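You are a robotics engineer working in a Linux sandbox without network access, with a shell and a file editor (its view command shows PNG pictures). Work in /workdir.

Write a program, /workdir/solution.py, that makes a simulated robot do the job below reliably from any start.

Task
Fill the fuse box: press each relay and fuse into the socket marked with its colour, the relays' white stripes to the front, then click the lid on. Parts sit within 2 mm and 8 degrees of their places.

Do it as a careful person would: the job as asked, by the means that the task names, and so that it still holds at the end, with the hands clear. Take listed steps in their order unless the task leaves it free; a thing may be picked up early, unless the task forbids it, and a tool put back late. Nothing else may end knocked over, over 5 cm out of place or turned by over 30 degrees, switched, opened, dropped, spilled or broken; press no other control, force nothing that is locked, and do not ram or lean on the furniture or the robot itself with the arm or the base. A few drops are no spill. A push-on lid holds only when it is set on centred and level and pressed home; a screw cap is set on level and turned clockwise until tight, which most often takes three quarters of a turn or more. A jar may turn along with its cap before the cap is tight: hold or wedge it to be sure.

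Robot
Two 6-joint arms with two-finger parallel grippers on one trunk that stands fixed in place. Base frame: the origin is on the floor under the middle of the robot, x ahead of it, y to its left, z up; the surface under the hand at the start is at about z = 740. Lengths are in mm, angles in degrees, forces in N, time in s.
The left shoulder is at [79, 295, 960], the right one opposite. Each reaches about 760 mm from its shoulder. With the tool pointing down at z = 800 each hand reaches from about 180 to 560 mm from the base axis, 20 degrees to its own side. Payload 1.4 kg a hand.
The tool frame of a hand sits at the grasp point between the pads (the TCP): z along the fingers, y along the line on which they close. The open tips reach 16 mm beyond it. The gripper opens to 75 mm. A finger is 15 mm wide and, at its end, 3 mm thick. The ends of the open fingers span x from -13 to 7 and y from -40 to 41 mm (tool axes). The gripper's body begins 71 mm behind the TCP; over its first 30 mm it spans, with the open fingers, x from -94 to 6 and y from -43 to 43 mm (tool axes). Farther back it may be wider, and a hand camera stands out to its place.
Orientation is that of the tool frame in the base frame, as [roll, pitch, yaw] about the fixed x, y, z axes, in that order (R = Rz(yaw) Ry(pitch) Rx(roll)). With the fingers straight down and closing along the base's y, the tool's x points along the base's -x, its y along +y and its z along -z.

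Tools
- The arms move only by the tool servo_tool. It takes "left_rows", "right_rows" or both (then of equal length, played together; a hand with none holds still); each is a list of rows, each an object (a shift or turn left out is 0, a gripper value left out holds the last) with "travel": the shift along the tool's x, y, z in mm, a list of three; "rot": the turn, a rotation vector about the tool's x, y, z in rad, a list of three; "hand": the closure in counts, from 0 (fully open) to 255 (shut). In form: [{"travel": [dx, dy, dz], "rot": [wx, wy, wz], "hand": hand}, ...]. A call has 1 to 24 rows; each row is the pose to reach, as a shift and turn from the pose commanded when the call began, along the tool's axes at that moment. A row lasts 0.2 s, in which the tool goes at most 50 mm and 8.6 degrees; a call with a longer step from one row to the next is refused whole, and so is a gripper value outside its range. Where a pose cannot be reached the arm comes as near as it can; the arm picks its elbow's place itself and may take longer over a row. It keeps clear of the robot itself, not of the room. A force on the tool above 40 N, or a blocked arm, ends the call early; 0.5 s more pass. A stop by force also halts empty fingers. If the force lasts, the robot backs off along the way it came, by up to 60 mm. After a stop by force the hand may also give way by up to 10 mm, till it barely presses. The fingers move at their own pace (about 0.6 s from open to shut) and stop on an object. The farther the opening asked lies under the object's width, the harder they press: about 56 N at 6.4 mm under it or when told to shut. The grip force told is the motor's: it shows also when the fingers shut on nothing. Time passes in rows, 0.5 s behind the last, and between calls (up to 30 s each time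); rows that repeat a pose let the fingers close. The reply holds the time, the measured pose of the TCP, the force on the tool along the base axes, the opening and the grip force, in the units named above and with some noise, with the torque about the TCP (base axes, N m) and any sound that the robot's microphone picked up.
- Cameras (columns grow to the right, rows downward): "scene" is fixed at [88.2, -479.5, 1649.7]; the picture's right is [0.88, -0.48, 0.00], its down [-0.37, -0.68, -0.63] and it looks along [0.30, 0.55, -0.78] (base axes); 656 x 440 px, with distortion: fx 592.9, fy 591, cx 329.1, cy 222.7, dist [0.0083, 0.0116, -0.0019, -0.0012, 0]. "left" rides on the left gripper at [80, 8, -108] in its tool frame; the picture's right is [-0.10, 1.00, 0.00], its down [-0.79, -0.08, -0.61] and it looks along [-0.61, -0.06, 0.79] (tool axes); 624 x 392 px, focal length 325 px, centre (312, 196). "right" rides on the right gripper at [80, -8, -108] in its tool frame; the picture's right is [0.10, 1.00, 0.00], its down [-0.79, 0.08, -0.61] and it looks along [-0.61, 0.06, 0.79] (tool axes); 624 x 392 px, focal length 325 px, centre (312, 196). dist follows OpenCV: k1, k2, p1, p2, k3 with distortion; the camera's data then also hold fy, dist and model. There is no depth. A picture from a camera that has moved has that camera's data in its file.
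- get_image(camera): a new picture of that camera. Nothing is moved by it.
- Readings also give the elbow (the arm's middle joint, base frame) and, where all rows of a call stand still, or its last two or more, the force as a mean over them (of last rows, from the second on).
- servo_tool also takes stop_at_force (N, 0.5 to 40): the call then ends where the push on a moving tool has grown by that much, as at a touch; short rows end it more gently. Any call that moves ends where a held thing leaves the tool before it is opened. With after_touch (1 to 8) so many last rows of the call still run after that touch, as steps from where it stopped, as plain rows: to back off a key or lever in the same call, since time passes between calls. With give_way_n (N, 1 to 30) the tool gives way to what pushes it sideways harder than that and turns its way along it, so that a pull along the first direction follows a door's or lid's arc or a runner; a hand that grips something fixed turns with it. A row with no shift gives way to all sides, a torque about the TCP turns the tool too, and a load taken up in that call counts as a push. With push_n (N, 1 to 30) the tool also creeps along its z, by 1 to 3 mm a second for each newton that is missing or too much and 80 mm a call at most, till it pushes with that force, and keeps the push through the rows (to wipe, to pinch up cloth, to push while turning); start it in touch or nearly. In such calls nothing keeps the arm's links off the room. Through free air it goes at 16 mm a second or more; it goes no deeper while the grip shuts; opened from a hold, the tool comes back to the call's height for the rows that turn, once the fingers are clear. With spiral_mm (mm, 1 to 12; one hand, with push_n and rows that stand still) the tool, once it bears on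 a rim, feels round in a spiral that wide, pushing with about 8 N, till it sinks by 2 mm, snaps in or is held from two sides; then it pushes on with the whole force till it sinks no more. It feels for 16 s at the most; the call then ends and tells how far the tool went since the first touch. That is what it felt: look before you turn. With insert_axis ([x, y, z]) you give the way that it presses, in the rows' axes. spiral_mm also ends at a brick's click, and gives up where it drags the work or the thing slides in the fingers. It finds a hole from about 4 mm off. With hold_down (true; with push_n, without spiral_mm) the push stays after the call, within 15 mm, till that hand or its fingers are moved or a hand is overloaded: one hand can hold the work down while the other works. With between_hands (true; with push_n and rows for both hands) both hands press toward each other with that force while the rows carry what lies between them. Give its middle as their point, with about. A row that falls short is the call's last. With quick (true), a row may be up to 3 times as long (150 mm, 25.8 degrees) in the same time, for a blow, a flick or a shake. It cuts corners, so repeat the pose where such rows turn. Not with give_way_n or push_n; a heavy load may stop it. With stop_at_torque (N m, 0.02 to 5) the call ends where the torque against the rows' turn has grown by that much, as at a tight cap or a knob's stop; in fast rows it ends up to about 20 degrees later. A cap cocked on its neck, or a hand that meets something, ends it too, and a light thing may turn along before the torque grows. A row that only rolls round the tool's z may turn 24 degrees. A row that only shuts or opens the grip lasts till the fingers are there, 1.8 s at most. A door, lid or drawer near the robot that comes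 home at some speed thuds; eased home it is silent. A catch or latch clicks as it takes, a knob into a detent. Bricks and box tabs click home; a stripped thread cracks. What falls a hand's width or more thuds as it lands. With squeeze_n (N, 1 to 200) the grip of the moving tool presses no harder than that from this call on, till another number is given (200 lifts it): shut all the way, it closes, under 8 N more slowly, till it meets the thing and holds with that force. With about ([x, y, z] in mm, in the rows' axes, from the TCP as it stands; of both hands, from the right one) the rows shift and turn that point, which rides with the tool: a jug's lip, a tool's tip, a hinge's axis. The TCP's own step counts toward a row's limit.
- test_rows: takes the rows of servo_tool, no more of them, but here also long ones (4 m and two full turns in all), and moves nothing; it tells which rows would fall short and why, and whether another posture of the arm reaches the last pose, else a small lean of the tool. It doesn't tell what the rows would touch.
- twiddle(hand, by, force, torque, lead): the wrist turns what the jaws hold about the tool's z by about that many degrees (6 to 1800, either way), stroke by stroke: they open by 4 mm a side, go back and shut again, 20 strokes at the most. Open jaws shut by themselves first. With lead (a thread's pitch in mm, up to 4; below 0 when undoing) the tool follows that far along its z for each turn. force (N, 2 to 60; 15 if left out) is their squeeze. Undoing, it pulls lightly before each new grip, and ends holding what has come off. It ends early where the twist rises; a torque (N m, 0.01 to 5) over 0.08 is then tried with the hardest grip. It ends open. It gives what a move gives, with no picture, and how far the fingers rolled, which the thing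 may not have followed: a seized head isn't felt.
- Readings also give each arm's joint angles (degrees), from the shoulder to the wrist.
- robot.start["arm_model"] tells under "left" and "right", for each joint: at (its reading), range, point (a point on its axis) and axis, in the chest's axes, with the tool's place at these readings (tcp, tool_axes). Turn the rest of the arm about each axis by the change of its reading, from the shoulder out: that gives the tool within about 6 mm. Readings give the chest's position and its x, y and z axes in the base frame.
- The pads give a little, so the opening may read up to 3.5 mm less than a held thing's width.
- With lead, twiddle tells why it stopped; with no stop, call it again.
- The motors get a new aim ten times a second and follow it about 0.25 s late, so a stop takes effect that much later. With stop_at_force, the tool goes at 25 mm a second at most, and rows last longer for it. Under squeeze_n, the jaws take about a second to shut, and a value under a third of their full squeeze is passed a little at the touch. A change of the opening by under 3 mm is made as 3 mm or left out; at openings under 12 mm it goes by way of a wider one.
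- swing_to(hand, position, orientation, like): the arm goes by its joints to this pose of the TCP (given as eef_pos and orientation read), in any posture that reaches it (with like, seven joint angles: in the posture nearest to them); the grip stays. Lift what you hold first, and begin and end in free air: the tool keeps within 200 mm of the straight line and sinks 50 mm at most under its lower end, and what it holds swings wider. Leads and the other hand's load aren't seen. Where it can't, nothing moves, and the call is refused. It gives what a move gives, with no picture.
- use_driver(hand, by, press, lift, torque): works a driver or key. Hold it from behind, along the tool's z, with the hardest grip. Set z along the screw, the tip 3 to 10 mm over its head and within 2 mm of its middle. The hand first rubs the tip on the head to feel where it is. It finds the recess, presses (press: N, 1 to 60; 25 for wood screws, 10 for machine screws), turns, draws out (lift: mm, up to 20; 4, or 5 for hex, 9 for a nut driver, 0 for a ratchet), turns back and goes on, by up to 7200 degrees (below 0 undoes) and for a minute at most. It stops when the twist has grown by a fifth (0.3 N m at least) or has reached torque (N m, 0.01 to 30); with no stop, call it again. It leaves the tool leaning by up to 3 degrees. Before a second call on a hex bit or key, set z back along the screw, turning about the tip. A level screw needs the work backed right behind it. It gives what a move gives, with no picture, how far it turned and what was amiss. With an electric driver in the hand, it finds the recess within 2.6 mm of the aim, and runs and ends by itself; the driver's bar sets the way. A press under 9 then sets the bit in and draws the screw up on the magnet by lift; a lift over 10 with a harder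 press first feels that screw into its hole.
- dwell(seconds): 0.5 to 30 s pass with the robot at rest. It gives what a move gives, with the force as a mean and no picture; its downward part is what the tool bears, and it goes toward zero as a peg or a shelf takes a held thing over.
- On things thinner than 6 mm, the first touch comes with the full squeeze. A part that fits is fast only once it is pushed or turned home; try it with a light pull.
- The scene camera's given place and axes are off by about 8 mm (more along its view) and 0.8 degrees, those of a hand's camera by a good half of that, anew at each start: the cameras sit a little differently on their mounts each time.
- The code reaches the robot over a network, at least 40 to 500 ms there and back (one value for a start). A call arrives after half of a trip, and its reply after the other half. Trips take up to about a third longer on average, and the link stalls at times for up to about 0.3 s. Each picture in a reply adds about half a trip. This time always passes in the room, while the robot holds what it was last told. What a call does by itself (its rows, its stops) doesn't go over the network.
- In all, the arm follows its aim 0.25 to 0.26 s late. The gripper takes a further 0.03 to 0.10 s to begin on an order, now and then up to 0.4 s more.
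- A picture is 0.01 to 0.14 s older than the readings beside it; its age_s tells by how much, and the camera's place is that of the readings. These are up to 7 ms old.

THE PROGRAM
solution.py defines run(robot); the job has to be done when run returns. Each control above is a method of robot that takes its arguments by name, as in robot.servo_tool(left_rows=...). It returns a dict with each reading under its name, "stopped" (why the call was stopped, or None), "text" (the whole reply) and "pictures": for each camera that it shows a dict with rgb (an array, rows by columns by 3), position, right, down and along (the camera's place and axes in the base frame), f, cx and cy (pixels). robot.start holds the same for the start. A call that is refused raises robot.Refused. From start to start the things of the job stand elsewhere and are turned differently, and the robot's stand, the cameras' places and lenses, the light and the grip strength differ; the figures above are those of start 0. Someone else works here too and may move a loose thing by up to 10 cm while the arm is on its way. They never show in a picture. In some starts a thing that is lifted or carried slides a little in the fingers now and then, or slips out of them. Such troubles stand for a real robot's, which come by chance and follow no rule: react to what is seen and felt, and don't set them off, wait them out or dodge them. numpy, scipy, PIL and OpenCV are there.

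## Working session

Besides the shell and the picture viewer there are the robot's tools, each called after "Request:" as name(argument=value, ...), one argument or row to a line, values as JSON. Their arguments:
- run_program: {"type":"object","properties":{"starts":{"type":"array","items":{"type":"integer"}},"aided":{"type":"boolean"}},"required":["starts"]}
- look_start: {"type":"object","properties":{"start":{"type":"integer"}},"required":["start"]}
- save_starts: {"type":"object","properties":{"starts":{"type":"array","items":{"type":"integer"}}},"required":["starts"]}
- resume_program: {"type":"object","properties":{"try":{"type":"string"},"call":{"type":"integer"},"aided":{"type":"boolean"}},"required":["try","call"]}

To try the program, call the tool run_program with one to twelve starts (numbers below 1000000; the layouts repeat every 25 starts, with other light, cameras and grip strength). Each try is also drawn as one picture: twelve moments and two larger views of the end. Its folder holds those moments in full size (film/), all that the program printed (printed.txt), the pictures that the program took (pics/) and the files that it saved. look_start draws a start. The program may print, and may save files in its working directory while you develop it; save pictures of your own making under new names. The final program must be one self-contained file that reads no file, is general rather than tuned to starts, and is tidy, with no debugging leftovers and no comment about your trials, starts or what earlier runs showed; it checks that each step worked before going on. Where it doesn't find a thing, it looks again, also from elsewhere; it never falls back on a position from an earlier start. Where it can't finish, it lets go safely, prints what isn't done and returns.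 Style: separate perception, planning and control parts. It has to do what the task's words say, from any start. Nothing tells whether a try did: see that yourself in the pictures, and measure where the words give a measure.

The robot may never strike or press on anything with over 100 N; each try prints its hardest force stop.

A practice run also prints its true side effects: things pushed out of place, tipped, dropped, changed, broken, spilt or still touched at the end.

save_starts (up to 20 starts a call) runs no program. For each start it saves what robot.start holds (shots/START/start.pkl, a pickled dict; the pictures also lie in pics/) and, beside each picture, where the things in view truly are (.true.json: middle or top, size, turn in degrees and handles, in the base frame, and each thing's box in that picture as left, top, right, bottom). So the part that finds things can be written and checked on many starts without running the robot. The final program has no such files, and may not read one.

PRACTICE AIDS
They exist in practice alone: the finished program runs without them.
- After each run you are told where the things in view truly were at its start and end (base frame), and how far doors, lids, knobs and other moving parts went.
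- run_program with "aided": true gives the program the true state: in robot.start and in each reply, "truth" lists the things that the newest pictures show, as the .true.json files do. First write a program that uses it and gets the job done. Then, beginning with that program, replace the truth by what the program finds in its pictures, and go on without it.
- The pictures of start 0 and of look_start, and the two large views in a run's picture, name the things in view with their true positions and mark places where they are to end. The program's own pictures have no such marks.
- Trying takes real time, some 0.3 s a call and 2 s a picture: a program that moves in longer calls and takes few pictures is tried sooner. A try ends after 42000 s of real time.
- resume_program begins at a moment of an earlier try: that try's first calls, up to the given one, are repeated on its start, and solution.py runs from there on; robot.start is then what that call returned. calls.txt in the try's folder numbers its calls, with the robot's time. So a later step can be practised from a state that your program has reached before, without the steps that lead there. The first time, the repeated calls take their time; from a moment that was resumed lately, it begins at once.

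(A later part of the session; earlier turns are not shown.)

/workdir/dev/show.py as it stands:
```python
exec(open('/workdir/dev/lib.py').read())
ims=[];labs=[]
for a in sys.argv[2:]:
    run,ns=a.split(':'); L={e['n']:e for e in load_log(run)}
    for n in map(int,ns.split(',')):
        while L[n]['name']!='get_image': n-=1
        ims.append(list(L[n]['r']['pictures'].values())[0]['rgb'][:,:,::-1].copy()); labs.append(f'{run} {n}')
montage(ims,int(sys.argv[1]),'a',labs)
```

Request:
run_program(
  starts=[119,120,123,114,104,121],
  aided=true,
)

```text
start 119: the program ran to its end; ended at 947 s after 408 calls; force stops 1, the hardest at 40 N; side effects: none; picture: runs/038_start119/film.png
truly, at the start (base frame, mm): grey relay middle [418.0, 339.0, 767.0], turned -94.0 degrees; black relay middle [414.0, 281.0, 767.0], turned -94.0 degrees; purple relay middle [478.0, 364.0, 767.0], turned -94.0 degrees; black relay middle [474.0, 307.0, 767.0], turned -94.0 degrees; grey relay middle [422.0, 397.0, 767.0], turned -94.0 degrees; orange fuse middle [394.0, -66.0, 765.0], turned -73.0 degrees; yellow fuse middle [339.0, -83.0, 765.0], turned -73.0 degrees; blue fuse middle [434.0, -198.0, 765.0], turned -73.0 degrees; green fuse middle [366.0, -171.0, 765.0], turned -73.0 degrees; red fuse middle [421.0, -154.0, 765.0], turned -73.0 degrees; yellow fuse middle [352.0, -127.0, 765.0], turned -73.0 degrees; orange fuse middle [408.0, -110.0, 765.0], turned -73.0 degrees; green fuse middle [379.0, -215.0, 765.0], turned -73.0 degrees; fuse box lid middle [610.0, 395.0, 773.0], turned -80.0 degrees; relay holder middle [447.0, 337.0, 750.0], turned -94.0 degrees; fuse holder middle [387.0, -140.0, 750.0], turned -73.0 degrees
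truly, at the end (base frame, mm): grey relay middle [551.0, 170.0, 784.0], turned -90.0 degrees; black relay middle [552.0, 20.0, 783.0], turned -91.0 degrees; purple relay middle [552.0, 70.0, 783.0], turned -90.0 degrees; black relay middle [553.0, 120.0, 784.0], turned -90.0 degrees; grey relay middle [552.0, -30.0, 784.0], turned -91.0 degrees; orange fuse middle [498.0, -6.0, 781.0], turned -90.0 degrees; yellow fuse middle [498.0, 24.0, 781.0], turned -90.0 degrees; blue fuse middle [498.0, 115.0, 781.0], turned -90.0 degrees; green fuse middle [498.0, 85.0, 781.0], turned -90.0 degrees; red fuse middle [498.0, 55.0, 781.0], turned -90.0 degrees; yellow fuse middle [498.0, 146.0, 781.0], turned -90.0 degrees; orange fuse middle [498.0, 177.0, 781.0], turned -90.0 degrees; green fuse middle [498.0, -37.0, 781.0], turned -90.0 degrees; fuse box lid middle [520.0, 70.0, 801.0], turned -90.0 degrees; relay holder middle [447.0, 337.0, 750.0], turned -94.0 degrees; fuse holder middle [387.0, -141.0, 750.0], turned -73.0 degrees
All relays and fuses are in and the lid is on.

start 120: the program ran to its end; ended at 759 s after 413 calls; force stops 0; side effects: none; picture: runs/038_start120/film.png
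truly, at the start (base frame, mm): grey relay middle [423.0, 257.0, 767.0], turned -62.0 degrees; black relay middle [450.0, 205.0, 767.0], turned -62.0 degrees; purple relay middle [461.0, 309.0, 767.0], turned -62.0 degrees; black relay middle [487.0, 258.0, 767.0], turned -62.0 degrees; grey relay middle [396.0, 308.0, 767.0], turned -62.0 degrees; orange fuse middle [607.0, -234.0, 765.0], turned -92.0 degrees; blue fuse middle [603.0, -372.0, 765.0], turned -92.0 degrees; green fuse middle [546.0, -325.0, 765.0], turned -92.0 degrees; red fuse middle [604.0, -326.0, 765.0], turned -92.0 degrees; orange fuse middle [606.0, -280.0, 765.0], turned -92.0 degrees; green fuse middle [545.0, -370.0, 765.0], turned -92.0 degrees; fuse box lid middle [627.0, 308.0, 773.0], turned -91.0 degrees; relay holder middle [448.0, 270.0, 750.0], turned -62.0 degrees; scrap tray middle [405.0, -770.0, 754.0], turned -90.0 degrees; fuse holder middle [576.0, -302.0, 750.0], turned -92.0 degrees
truly, at the end (base frame, mm): grey relay middle [552.0, 120.0, 784.0], turned -90.0 degrees; black relay middle [552.0, -30.0, 784.0], turned -90.0 degrees; purple relay middle [552.0, 20.0, 783.0], turned -90.0 degrees; black relay middle [552.0, 70.0, 784.0], turned -90.0 degrees; grey relay middle [552.0, -80.0, 784.0], turned -90.0 degrees; orange fuse middle [498.0, 127.0, 781.0], turned -90.0 degrees; yellow fuse middle [498.0, 96.0, 781.0], turned -90.0 degrees; blue fuse middle [498.0, 66.0, 781.0], turned -90.0 degrees; green fuse middle [498.0, 35.0, 781.0], turned -90.0 degrees; red fuse middle [498.0, 5.0, 781.0], turned -90.0 degrees; yellow fuse middle [498.0, -26.0, 781.0], turned -90.0 degrees; orange fuse middle [498.0, -56.0, 781.0], turned -90.0 degrees; green fuse middle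 [498.0, -87.0, 781.0], turned -90.0 degrees; fuse box lid middle [520.0, 20.0, 801.0], turned -90.0 degrees; relay holder middle [448.0, 270.0, 750.0], turned -62.0 degrees; fuse holder middle [576.0, -302.0, 750.0], turned -92.0 degrees
All relays and fuses are in and the lid is on.

start 123: the program ran to its end; ended at 715 s after 367 calls; force stops 1, the hardest at 42 N; side effects: none; picture: runs/038_start123/film.png
truly, at the start (base frame, mm): grey relay middle [429.0, 169.0, 767.0], turned -103.0 degrees; black relay middle [417.0, 112.0, 767.0], turned -103.0 degrees; purple relay middle [492.0, 184.0, 767.0], turned -103.0 degrees; black relay middle [480.0, 128.0, 767.0], turned -103.0 degrees; grey relay middle [442.0, 225.0, 767.0], turned -103.0 degrees; orange fuse middle [371.0, -183.0, 765.0], turned -53.0 degrees; yellow fuse middle [325.0, -218.0, 765.0], turned -53.0 degrees; blue fuse middle [454.0, -293.0, 765.0], turned -53.0 degrees; green fuse middle [380.0, -291.0, 765.0], turned -53.0 degrees; red fuse middle [427.0, -256.0, 765.0], turned -53.0 degrees; yellow fuse middle [353.0, -254.0, 765.0], turned -53.0 degrees; orange fuse middle [399.0, -220.0, 765.0], turned -53.0 degrees; green fuse middle [408.0, -328.0, 765.0], turned -53.0 degrees; fuse box lid middle [620.0, 248.0, 773.0], turned -87.0 degrees; fuse holder middle [390.0, -255.0, 750.0], turned -53.0 degrees; relay holder middle [458.0, 162.0, 750.0], turned -103.0 degrees
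truly, at the end (base frame, mm): grey relay middle [552.0, -180.0, 784.0], turned -91.0 degrees; black relay middle [552.0, -130.0, 783.0], turned -90.0 degrees; purple relay middle [552.0, -80.0, 784.0], turned -90.0 degrees; black relay middle [552.0, -30.0, 783.0], turned -91.0 degrees; grey relay middle [552.0, 20.0, 784.0], turned -91.0 degrees; orange fuse middle [498.0, 27.0, 781.0], turned -90.0 degrees; yellow fuse middle [498.0, -126.0, 781.0], turned -90.0 degrees; blue fuse middle [498.0, -34.0, 782.0], turned -90.0 degrees; green fuse middle [498.0, -65.0, 781.0], turned -90.0 degrees; red fuse middle [498.0, -95.0, 781.0], turned -90.0 degrees; yellow fuse middle [498.0, -4.0, 781.0], turned -90.0 degrees; orange fuse middle [498.0, -156.0, 781.0], turned -90.0 degrees; green fuse middle [498.0, -187.0, 781.0], turned -90.0 degrees; fuse box lid middle [520.0, -80.0, 801.0], turned -90.0 degrees; fuse holder middle [390.0, -255.0, 750.0], turned -53.0 degrees; relay holder middle [458.0, 162.0, 750.0], turned -103.0 degrees
All relays and fuses are in and the lid is on.

start 114: the program ran to its end; ended at 559 s after 293 calls; force stops 2, the hardest at 40 N; side effects: none; picture: runs/038_start114/film.png
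truly, at the start (base frame, mm): grey relay middle [436.0, 167.0, 767.0], turned -70.0 degrees; black relay middle [456.0, 113.0, 767.0], turned -70.0 degrees; purple relay middle [481.0, 214.0, 767.0], turned -70.0 degrees; black relay middle [501.0, 160.0, 767.0], turned -70.0 degrees; grey relay middle [416.0, 222.0, 767.0], turned -70.0 degrees; orange fuse middle [570.0, -321.0, 765.0], turned -112.0 degrees; yellow fuse middle [517.0, -299.0, 765.0], turned -112.0 degrees; blue fuse middle [519.0, -449.0, 765.0], turned -112.0 degrees; green fuse middle [482.0, -385.0, 765.0], turned -112.0 degrees; red fuse middle [536.0, -406.0, 765.0], turned -112.0 degrees; yellow fuse middle [499.0, -342.0, 765.0], turned -112.0 degrees; orange fuse middle [553.0, -364.0, 765.0], turned -112.0 degrees; green fuse middle [465.0, -427.0, 765.0], turned -112.0 degrees; fuse box lid middle [620.0, 220.0, 773.0], turned -90.0 degrees; relay holder middle [463.0, 177.0, 750.0], turned -70.0 degrees; fuse holder middle [518.0, -374.0, 750.0], turned -112.0 degrees
truly, at the end (base frame, mm): grey relay middle [552.0, -180.0, 783.0], turned -90.0 degrees; black relay middle [552.0, -130.0, 783.0], turned -90.0 degrees; purple relay middle [464.0, 213.0, 774.0], turned -76.0 degrees; black relay middle [500.0, 161.0, 767.0], turned -69.0 degrees; grey relay middle [552.0, 20.0, 784.0], turned -91.0 degrees; orange fuse middle [570.0, -321.0, 765.0], turned -112.0 degrees; yellow fuse middle [517.0, -299.0, 765.0], turned -112.0 degrees; blue fuse middle [519.0, -449.0, 765.0], turned -112.0 degrees; green fuse middle [482.0, -385.0, 765.0], turned -112.0 degrees; red fuse middle [536.0, -406.0, 765.0], turned -112.0 degrees; yellow fuse middle [499.0, -342.0, 765.0], turned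 -112.0 degrees; orange fuse middle [553.0, -364.0, 765.0], turned -112.0 degrees; green fuse middle [465.0, -427.0, 765.0], turned -112.0 degrees; fuse box lid middle [620.0, 220.0, 773.0], turned -90.0 degrees; fuse holder middle [518.0, -374.0, 750.0], turned -112.0 degrees; relay holder middle [463.0, 178.0, 750.0], turned -69.0 degrees
Setback: the fuse box doesn't show.
Setback: the fuse box doesn't show.
Setback: the fuse box doesn't show.
Setback: the fuse box doesn't show.
Setback: the fuse box doesn't show.
Setback: the fuse box doesn't show.
Setback: the fuse box doesn't show.
Setback: the fuse box doesn't show.
Setback: the relay holder isn't where it was.
Setback: the relay holder isn't where it was.
Setback: the relay holder isn't where it was.
Setback: the relay holder isn't where it was.
Not done: relay place 2 of the fuse box isn't filled; relay place 3 of the fuse box isn't filled; fuse place 1 of the fuse box isn't filled; fuse place 2 of the fuse box isn't filled; fuse place 3 of the fuse box isn't filled; fuse place 4 of the fuse box isn't filled; fuse place 5 of the fuse box isn't filled; fuse place 6 of the fuse box isn't filled; fuse place 7 of the fuse box isn't filled; fuse place 8 of the fuse box isn't filled; the lid isn't on.

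start 104: the program ran to its end; ended at 999 s after 454 calls; force stops 0; side effects: none; picture: runs/038_start104/film.png
truly, at the start (base frame, mm): grey relay middle [316.0, 321.0, 767.0], turned -73.0 degrees; black relay middle [334.0, 265.0, 767.0], turned -73.0 degrees; purple relay middle [363.0, 366.0, 767.0], turned -73.0 degrees; black relay middle [380.0, 310.0, 767.0], turned -73.0 degrees; grey relay middle [299.0, 376.0, 767.0], turned -73.0 degrees; orange fuse middle [589.0, -62.0, 744.0], turned -55.0 degrees; yellow fuse middle [292.0, -44.0, 765.0], turned -59.0 degrees; blue fuse middle [413.0, -132.0, 765.0], turned -59.0 degrees; green fuse middle [340.0, -123.0, 765.0], turned -59.0 degrees; red fuse middle [389.0, -93.0, 765.0], turned -59.0 degrees; yellow fuse middle [316.0, -84.0, 765.0], turned -59.0 degrees; orange fuse middle [366.0, -54.0, 765.0], turned -59.0 degrees; green fuse middle [364.0, -162.0, 765.0], turned -59.0 degrees; fuse box lid middle [590.0, 429.0, 773.0], turned -82.0 degrees; fuse holder middle [353.0, -88.0, 750.0], turned -59.0 degrees; relay holder middle [344.0, 329.0, 750.0], turned -73.0 degrees
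truly, at the end (base frame, mm): grey relay middle [552.0, 220.0, 784.0], turned -90.0 degrees; black relay middle [552.0, 170.0, 784.0], turned -90.0 degrees; purple relay middle [552.0, 120.0, 785.0], turned -91.0 degrees; black relay middle [552.0, 70.0, 784.0], turned -90.0 degrees; grey relay middle [552.0, 20.0, 784.0], turned -91.0 degrees; orange fuse middle [498.0, 227.0, 781.0], turned -90.0 degrees; yellow fuse middle [498.0, 74.0, 781.0], turned -90.0 degrees; blue fuse middle [498.0, 166.0, 781.0], turned -90.0 degrees; green fuse middle [498.0, 13.0, 781.0], turned -90.0 degrees; red fuse middle [498.0, 105.0, 781.0], turned -90.0 degrees; yellow fuse middle [498.0, 196.0, 781.0], turned -90.0 degrees; orange fuse middle [498.0, 44.0, 781.0], turned -90.0 degrees; green fuse middle [498.0, 135.0, 781.0], turned -90.0 degrees; fuse box lid middle [520.0, 120.0, 801.0], turned -90.0 degrees; relay holder middle [344.0, 329.0, 750.0], turned -73.0 degrees; scrap tray middle [405.0, -670.0, 754.0], turned -90.0 degrees
All relays and fuses are in and the lid is on.

start 121: the program ran to its end; ended at 673 s after 343 calls; force stops 0; side effects: none; picture: runs/038_start121/film.png
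truly, at the start (base frame, mm): grey relay middle [412.0, 208.0, 767.0], turned -73.0 degrees; black relay middle [429.0, 153.0, 767.0], turned -73.0 degrees; purple relay middle [458.0, 253.0, 767.0], turned -73.0 degrees; grey relay middle [394.0, 264.0, 767.0], turned -73.0 degrees; orange fuse middle [391.0, -237.0, 765.0], turned -55.0 degrees; yellow fuse middle [343.0, -270.0, 765.0], turned -55.0 degrees; blue fuse middle [470.0, -350.0, 765.0], turned -55.0 degrees; green fuse middle [396.0, -345.0, 765.0], turned -55.0 degrees; red fuse middle [444.0, -312.0, 765.0], turned -55.0 degrees; yellow fuse middle [370.0, -308.0, 765.0], turned -55.0 degrees; orange fuse middle [417.0, -274.0, 765.0], turned -55.0 degrees; green fuse middle [422.0, -383.0, 765.0], turned -55.0 degrees; fuse box lid middle [620.0, 287.0, 773.0], turned -91.0 degrees; fuse holder middle [407.0, -310.0, 750.0], turned -55.0 degrees; relay holder middle [439.0, 217.0, 750.0], turned -73.0 degrees
truly, at the end (base frame, mm): grey relay middle [552.0, 70.0, 783.0], turned -91.0 degrees; black relay middle [552.0, -80.0, 784.0], turned -90.0 degrees; purple relay middle [552.0, -30.0, 784.0], turned -91.0 degrees; black relay middle [552.0, 20.0, 784.0], turned -91.0 degrees; grey relay middle [552.0, -130.0, 784.0], turned -90.0 degrees; orange fuse middle [498.0, -106.0, 781.0], turned -90.0 degrees; yellow fuse middle [498.0, 46.0, 781.0], turned -90.0 degrees; blue fuse middle [498.0, 16.0, 781.0], turned -90.0 degrees; green fuse middle [498.0, -15.0, 781.0], turned -90.0 degrees; red fuse middle [498.0, -45.0, 781.0], turned -90.0 degrees; yellow fuse middle [498.0, -76.0, 781.0], turned -90.0 degrees; orange fuse middle [498.0, 77.0, 781.0], turned -90.0 degrees; green fuse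 middle [498.0, -137.0, 781.0], turned -90.0 degrees; fuse box lid middle [520.0, -30.0, 801.0], turned -90.0 degrees; fuse holder middle [407.0, -310.0, 750.0], turned -55.0 degrees; relay holder middle [439.0, 217.0, 750.0], turned -72.0 degrees
All relays and fuses are in and the lid is on.
```

```bash
cd /workdir; python dev/dig.py 038_start114 | head -70
```

```text
===== /workdir/runs/038_start114
[24 47s]   held [ 2.35 -0.14 -3.45  0.23 -2.23  0.55] sup 0.90 106
[79 141s]   held [  4.4    0.16  -6.98   0.31 -15.47  -0.33] sup 0.88 110
[81 143s]   held [  4.31   0.01  -7.01   0.07 -15.35  -0.53] sup 0.94 118
[82 148s] REPLY ["left hand out of reach, approached as far as the arm can: row 16 (row 16: the arm can't take that pose from this posture; short by 5.0 mm and 4.0 degrees)"]
[83 148s]   held [ 1.73  0.13 -6.74  0.39 -8.66 -0.38] sup 0.75 94
[83 148s]   inbox None F [-2.4  1.  13.4] lead [0. 0. 0.]
[86 152s]   held [  5.12   0.11  -7.     0.09 -17.26  -0.32] sup 0.85 106
[86 152s]   see fuse box left NONE
[87 152s]   held [ 2.32  0.38 -6.82  0.59 -9.83 -0.03] sup 0.72 92
[89 161s]   held [ 2.29  0.17 -6.83  0.22 -9.61 -0.26] sup 0.83 105
[89 161s]   inbox None F [-6.   2.1 29.1] lead [-24.18  14.49 -40.98]
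[90 162s] REPLY ['stopped in row 1 (left hand): the force on the tool passed its limit at 40 N (the readings are from after the stop); the commanded pose is now the measured one']
[92 164s]   held [ 2.39  0.34 -6.87  0.51 -9.74 -0.09] sup 0.72 92
[94 174s] REPLY ['stopped in row 15 (left hand): the force on the tool passed its limit at 40 N (the readings are from after the stop); the commanded pose is now the measured one']
[95 174s]   held [ 2.69  0.22 -7.41  0.44 -8.38 -0.35] sup 0.72 90
[95 174s]   inbox None F [ 1.7 -1.3 -3. ] lead [0. 0. 0.]
[98 179s]   held [ 2.13  0.35 -6.72  0.47 -9.73 -0.09] sup 0.87 110
[98 179s]   see fuse box left NONE
[99 179s]   held [ 2.06  0.37 -6.68  0.47 -9.7  -0.03] sup 0.81 103
[99 179s]   see fuse box left NONE
[101 188s]   held [ 2.93  0.09 -8.    0.26 -7.05 -0.53] sup 0.76 93
[103 190s]   held [ 2.9   0.14 -7.65  0.35 -8.01 -0.32] sup 0.74 92
[105 195s]   held [ 2.97 -0.01 -8.04  0.06 -7.1  -0.61] sup 0.77 95
[108 199s]   held [ 2.97  0.18 -7.53  0.48 -8.45 -0.34] sup 0.74 93
[110 204s]   held [ 2.9  -0.01 -8.2   0.01 -6.58 -0.52] sup 0.75 92
[113 208s]   seat relay place 4 of the relay holder (None) purple rise 0.6 False
[113 208s] PRINT Setback: the fuse box doesn't show.
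[126 233s]   see fuse box left NONE
[136 253s]   seat relay place 4 of the relay holder (None) purple rise 0.6 False
[136 253s] PRINT Setback: the fuse box doesn't show.
[149 278s]   held [ 3.08 -0.    0.67  0.06 -8.34 -0.05] sup 0.75 89
[149 278s]   see fuse box left NONE
[150 278s]   held [ 3.21 -0.01  0.59  0.02 -8.21 -0.06] sup 0.73 87
[150 278s]   see fuse box left NONE
[159 297s]   seat relay place 4 of the relay holder (None) purple rise 1.4 False
[159 297s] PRINT Setback: the fuse box doesn't show.
[172 323s]   see fuse box left NONE
[182 342s]   seat relay place 4 of the relay holder (None) purple rise 0.2 False
[182 342s] PRINT Setback: the fuse box doesn't show.
[195 366s]   see fuse box left NONE
[205 385s]   seat relay place 4 of the relay holder (None) purple rise 0.1 False
[205 385s] PRINT Setback: the fuse box doesn't show.
[218 411s]   see fuse box left NONE
[228 429s]   seat relay place 4 of the relay holder (None) purple rise 1.0 False
[228 429s] PRINT Setback: the fuse box doesn't show.
[241 454s]   see fuse box left NONE
[251 473s]   seat relay place 4 of the relay holder (None) purple rise 0.4 False
[251 473s] PRINT Setback: the fuse box doesn't show.
[264 499s]   held [  0.78   0.32 -12.64   0.03  -4.17  -0.09] sup 0.62 75
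[264 499s]   see fuse box left NONE
[265 499s]   held [  0.64   0.34 -12.63   0.09  -4.54  -0.04] sup 0.64 77
[265 499s]   see fuse box left NONE
[267 508s]   held [  0.64   0.34 -12.63   0.09  -4.54  -0.04] sup 0.55 65
[269 511s]   held [ -3.29   0.09 -13.73  -0.17   6.81  -0.26] sup 0.59 70
[271 516s]   held [ -3.29   0.09 -13.73  -0.17   6.81  -0.26] sup 0.55 66
[274 519s] PRINT Setback: the fuse box doesn't show.
[280 533s]   see relay holder left NONE
[280 533s] PRINT Setback: the relay holder isn't where it was.
[282 536s] FOUND relay holder [None, None, None, 'purple', 'black']
[284 540s]   see relay holder left NONE
[284 540s] PRINT Setback: the relay holder isn't where it was.
[286 544s] FOUND relay holder [None, None, None, 'purple', 'black']
[288 548s]   see relay holder left NONE
[288 548s] PRINT Setback: the relay holder isn't where it was.
[290 551s] FOUND relay holder [None, None, None, 'purple', 'black']
[292 555s]   see relay holder left NONE
[292 555s] PRINT Setback: the relay holder isn't where it was.
[293 559s] PRINT Not done: relay place 2 of the fuse box isn't filled; relay place 3 of the fuse box isn't filled; fuse place 1 of the fuse box isn't filled; fuse place 2 of the fuse box isn't filled; fuse place 3 of the fuse box 
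[293 559s] END cpu 89 pictures 112
```

```bash
cd /workdir; python dev/dig.py 038_start119 038_start123 038_start120 038_start104 038_start121 | cut -c1-200 | head -120
```

```text
===== /workdir/runs/038_start104
[3 7s] FOUND fuse box ['grey', 'black', 'purple', 'black', 'grey', None, 'yellow', 'blue', 'green', 'red', 'yellow', 'orange', 'green']
[17 42s] FOUND fuse holder ['yellow', 'yellow', 'green', 'green', None, 'orange', 'red', 'blue']
[23 53s]   identify [593.9  -64.63 740.  ] [596.07 -58.86 742.34   0.     0.    56.55]
[23 53s] STRAY orange fuse (array([596.07, -58.86, 742.34,   0.  ,   0.  ,  56.55]), 'pins', array([-0.83,  0.55, -0.  ])) [([589.0, -62.0, 744.0], -55.0, 90)]
[23 53s] REGRASP None
[23 53s] DRAG right yaw 0 lean 32 [-67.61 -18.12   0.  ]
[36 86s]   identify [546.05 -91.87 740.  ] [543.47 -89.06 742.53   0.     0.    58.76]
[36 86s] STRAY orange fuse (array([543.47, -89.06, 742.53,   0.  ,   0.  ,  58.76]), 'pins', array([-0.86,  0.52, -0.  ])) [([534.0, -83.0, 744.0], -30.0, 90)]
[36 86s] REGRASP ('right', 30.0, 'yaw -31 lean 22', 'leeway 11.7', '->', (array([335.5 ,  90.47, 744.5 ]), array([ 0.5 , -0.87, -0.  ]), 'yaw 120 lean 22'), '11.0')
[54 142s]   identify [334.27 100.75 740.  ] [ 336.49  101.07  738.53   -0.     -0.   -150.5 ]
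[54 142s] STRAY orange fuse (array([ 336.49,  101.07,  738.53,   -0.  ,   -0.  , -150.5 ]), 'pins', array([ 0.49, -0.87, -0.  ])) [([326.0, 93.0, 744.0], 120.0, 90)]
[54 142s] REGRASP ('left', 30.0, 'yaw -61 lean 45', 'leeway 6.6', '->', 'fuse place 4 of the fuse box', '24.5')
[69 182s] FELT [ 0.    0.   -0.86  0.    0.    0.  ]
[90 223s]   held [ 0.25 -0.54  3.58 -0.2   0.57 -0.91] sup 0.79 60
[353 762s]   held [ 2.02  0.02  0.52 -0.02 -5.21 -1.14] sup 0.83 55
[394 850s]   seat fuse place 5 of the fuse holder (None) yellow rise 0.6 False
[435 950s] LID left lean 26 room 32 to [534.98 121.75 810.58  -0.     0.    -0.76] [[590.0, 429.0, 773.0, -82.0]]
[454 999s] PRINT All relays and fuses are in and the lid is on.
[454 999s] END cpu 167 pictures 150
entries [1, 3, 1, 1, 1, 1, 1, 1, 1, 1, 1, 1, 1, 1, 1, 1, 1, 1, 1, 1]
===== /workdir/runs/038_start119
[47 103s]   held [ 4.35 -0.23  2.29 -0.34 -8.97 -0.58] sup 0.71 85
[200 434s]   held [ 0.95 -0.12  4.35 -1.28 -1.6   0.97] sup 0.78 52
[202 438s]   held [ 2.58 -0.15  0.59 -0.37 -4.79  0.52] sup 0.84 52
[225 500s] REPLY ['stopped in row 4 (left hand): the force on the tool passed its limit at 40 N (the readings are from after the stop); the commanded pose is now the measured one']
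[226 501s]   pressed False [(220, 2.7), (222, 25.2), (223, 28.1), (224, 31.3), (225, 14.9), (226, 19.9)]
[235 522s]   pressed False [(228, 1.3), (230, 5.7), (232, 27.5), (233, 29.8), (234, 33.4), (235, 10.4)]
[257 580s]   pressed False [(251, 2.3), (253, 23.4), (254, 28.5), (255, 29.9), (256, 35.4), (257, 5.2)]
[306 707s]   held [ 1.14 -0.39  0.33 -0.15 -4.6  -1.05] sup 0.73 61
[388 895s] LID left lean 26 room 39 to [516.83  62.5  814.32   0.     0.    -0.22] [[610.0, 395.0, 773.0, -80.0]]
[398 917s]   see fuse box left [515.47  62.09 777.86  -0.    -0.     0.05] sup 0.60 614 sag [-1.82  1.05]
[400 924s]   see fuse box left [517.95  60.83 778.51   0.     0.    -0.17] sup 0.59 754 sag [-1.51  0.53]
[408 947s] PRINT All relays and fuses are in and the lid is on.
[408 947s] END cpu 199 pictures 128
entries [1, 2, 1, 1, 1, 1, 1, 1, 1, 1, 6, 1, 2, 1, 1, 1, 1]
===== /workdir/runs/038_start120
[12 30s] FOUND fuse holder [None, 'yellow', 'green', 'green', 'orange', 'orange', 'red', 'blue']
[18 39s]   identify [ 484.71 -232.2   740.  ] [ 474.62 -234.91  748.18    0.      0.     29.74]
[18 39s] STRAY yellow fuse (array([ 474.62, -234.91,  748.18,    0.  ,    0.  ,   29.74]), 'pins', array([-0.5 ,  0.87, -0.  ])) [([483.0, -224.0, 744.0], 29.0, 90)]
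[18 39s] REGRASP ('right', 30.0, 'yaw 120 lean -7', 'leeway 16.5', '->', (array([ 370. , -161. ,  744.5]), array([-0., -1., -0.]), 'yaw -90 lean -7'), '-5.3')
[34 90s]   identify [ 373.57 -144.13  740.  ] [ 372.13 -148.02  747.16   -0.     -0.   -179.85]
[34 90s] STRAY yellow fuse (array([ 372.13, -148.02,  747.16,   -0.  ,   -0.  , -179.85]), 'pins', array([ 0., -1., -0.])) [([381.0, -153.0, 744.0], 88.0, 90)]
[34 90s] REGRASP ('left', 30.0, 'yaw -90 lean 45', 'leeway 6.6', '->', 'fuse place 4 of the fuse box', '6.7')
[37 112s]   see yellow fuse left [ 378.22 -163.    744.14    0.     -0.   -178.92] sup 0.66 39 sag [-2.83 -0.73]
[39 114s]   see yellow fuse left [ 376.53 -164.21  744.07    0.     -0.   -179.1 ] sup 0.55 29 sag [-2.87 -0.59]
[50 135s] FELT [0.   0.   0.47 0.   0.   0.  ]
[64 163s]   seat fuse place 4 of the fuse box (green) yellow rise 11.1 False
[226 435s]   held [ 0.42 -0.59  1.19  0.22 -4.96 -0.39] sup 0.95 54
[393 718s] LID left lean 26 room 32 to [521.     9.32 812.11  -0.    -0.    -0.11] [[627.0, 308.0, 773.0, -91.0]]
[413 759s] PRINT All relays and fuses are in and the lid is on.
[413 759s] END cpu 85 pictures 136
entries [2, 1, 1, 1, 1, 1, 1, 1, 1, 2, 1, 1, 1, 3, 3, 2, 1]
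===== /workdir/runs/038_start121
[41 86s]   took [ 0.75 -0.17  3.84 -0.27 -0.52  0.16] gap 27.4
[178 351s]   held [-2.5  -0.2  -2.92  0.14  7.49 -1.04] sup 0.88 53
[218 427s]   held [ 1.91 -0.16  0.28 -0.01 -4.96 -0.08] sup 0.83 49
[322 625s] LID left lean 30 room 34 to [516.74 -31.11 815.42   0.    -0.     0.83] [[620.0, 287.0, 773.0, -91.0]]
[343 673s] PRINT All relays and fuses are in and the lid is on.
[343 673s] END cpu 49 pictures 111
entries [1, 1, 1, 1, 1, 1, 1, 1, 1, 1, 2, 1, 4, 1, 1]
===== /workdir/runs/038_start123
[129 259s]   seat relay place 3 of the relay holder (None) purple rise 0.6 False
[136 275s]   took [-2.66  0.16 -1.16 -0.07  0.23  0.32] gap 27.1
[273 524s] REPLY ['stopped in row 4 (right hand): the force on the tool passed its limit at 42 N (the readings are from after the stop); the commanded pose is now the measured one']
[274 526s]   pressed False [(267, 3.7), (269, 19.9), (270, 27.6), (271, 29.0), (272, 31.6), (273, 14.2), (274, 12.1)]
[304 584s]   pressed False [(298, 5.1), (300, 21.1), (301, 27.1), (302, 28.8), (303, 34.3), (304, 6.6)]
[345 663s] LID left lean 46 room 45 to [529.92 -75.05 812.78   0.     0.     3.88] [[620.0, 248.0, 773.0, -87.0]]
[355 684s]   held [0. 0. 0. 0. 0. 0.] sup 0.54 113
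[357 690s]   see fuse box left [526.66 -72.6  777.11  -0.    -0.     3.42] sup 0.64 749 sag [1.75 1.06]
[359 697s]   held [-1.13 -0.02 -0.01  0.47  3.55  0.4 ] sup 0.59 124
[367 715s] PRINT All relays and fuses are in and the lid is on.
[367 715s] END cpu 59 pictures 117
entries [1, 1, 1, 1, 1, 1, 2, 1, 1, 2, 1, 1, 3, 2, 3]
```

```bash
cd /workdir; sed -n '/^\[6[89] /,/^\[101 /p' runs/038_start114/trace.txt | cut -c1-210 | head -60; python dev/show.py 3 038_start114:79,81,83,86,89,126,264,274,280
```

```text
[69 124s]   see fuse box right [511.   -74.31 780.79  -0.    -0.    -0.78] sup 0.94 759 sag [0.35 3.5 ]
[69 124s]   seat relay place 4 of the fuse box (black) black rise 0.0 True
[69 124s] CARRY left purple from relay holder (29, 29) to relay place 2 of the fuse box lean 36 room 49
[72 131s]   see relay holder left [453.23 170.26 763.7    0.     0.    18.18] sup 0.96 306 sag [-2.06  2.29]
[74 133s]   see relay holder left [453.36 171.36 763.44   0.     0.    18.28] sup 0.95 323 sag [-2.11  2.32]
[76 136s]   took [-1.66 -1.26 -0.16 -0.35  0.08 -0.4 ] gap 27.3
[79 141s]   held [  4.4    0.16  -6.98   0.31 -15.47  -0.33] sup 0.88 110
[79 141s]   see fuse box left [505.76 -87.77 783.75   0.    -0.    -2.21] sup 0.95 713 sag [-1.77  2.93]
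[81 143s]   held [  4.31   0.01  -7.01   0.07 -15.35  -0.53] sup 0.94 118
[81 143s]   see fuse box left [507.85 -86.43 784.56  -0.     0.    -2.16] sup 0.96 932 sag [-1.51  3.06]
[82 148s] REPLY ["left hand out of reach, approached as far as the arm can: row 16 (row 16: the arm can't take that pose from this posture; short by 5.0 mm and 4.0 degrees)"]
[83 148s]   held [ 1.73  0.13 -6.74  0.39 -8.66 -0.38] sup 0.75 94
[83 148s]   inbox None F [-2.4  1.  13.4] lead [0. 0. 0.]
[83 148s] ENTRY relay left aimed 2 [-7.    3.27] None
[86 152s]   held [  5.12   0.11  -7.     0.09 -17.26  -0.32] sup 0.85 106
[86 152s]   see fuse box left NONE
[87 152s]   held [ 2.32  0.38 -6.82  0.59 -9.83 -0.03] sup 0.72 92
[87 152s]   see fuse box left [506.18 -86.52 775.08   0.     0.    -2.06] sup 0.98 1001 sag [-0.92  0.12]
[89 161s]   held [ 2.29  0.17 -6.83  0.22 -9.61 -0.26] sup 0.83 105
[89 161s]   inbox None F [-6.   2.1 29.1] lead [-24.18  14.49 -40.98]
[89 161s] ENTRY relay left aimed 2 [-7.    3.27] None
[90 162s] REPLY ['stopped in row 1 (left hand): the force on the tool passed its limit at 40 N (the readings are from after the stop); the commanded pose is now the measured one']
[92 164s]   held [ 2.39  0.34 -6.87  0.51 -9.74 -0.09] sup 0.72 92
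[92 164s]   see fuse box left [504.6  -86.89 768.84   0.     0.    -2.52] sup 0.94 874 sag [-1.5  -0.02]
[94 174s] REPLY ['stopped in row 15 (left hand): the force on the tool passed its limit at 40 N (the readings are from after the stop); the commanded pose is now the measured one']
[95 174s]   held [ 2.69  0.22 -7.41  0.44 -8.38 -0.35] sup 0.72 90
[95 174s]   inbox None F [ 1.7 -1.3 -3. ] lead [0. 0. 0.]
[95 174s] ENTRY relay left swept 1.5 [-5.    2.34] None
[98 179s]   held [ 2.13  0.35 -6.72  0.47 -9.73 -0.09] sup 0.87 110
[98 179s]   see fuse box left NONE
[99 179s]   held [ 2.06  0.37 -6.68  0.47 -9.7  -0.03] sup 0.81 103
[99 179s]   see fuse box left NONE
[101 188s]   held [ 2.93  0.09 -8.    0.26 -7.05 -0.53] sup 0.76 93
```

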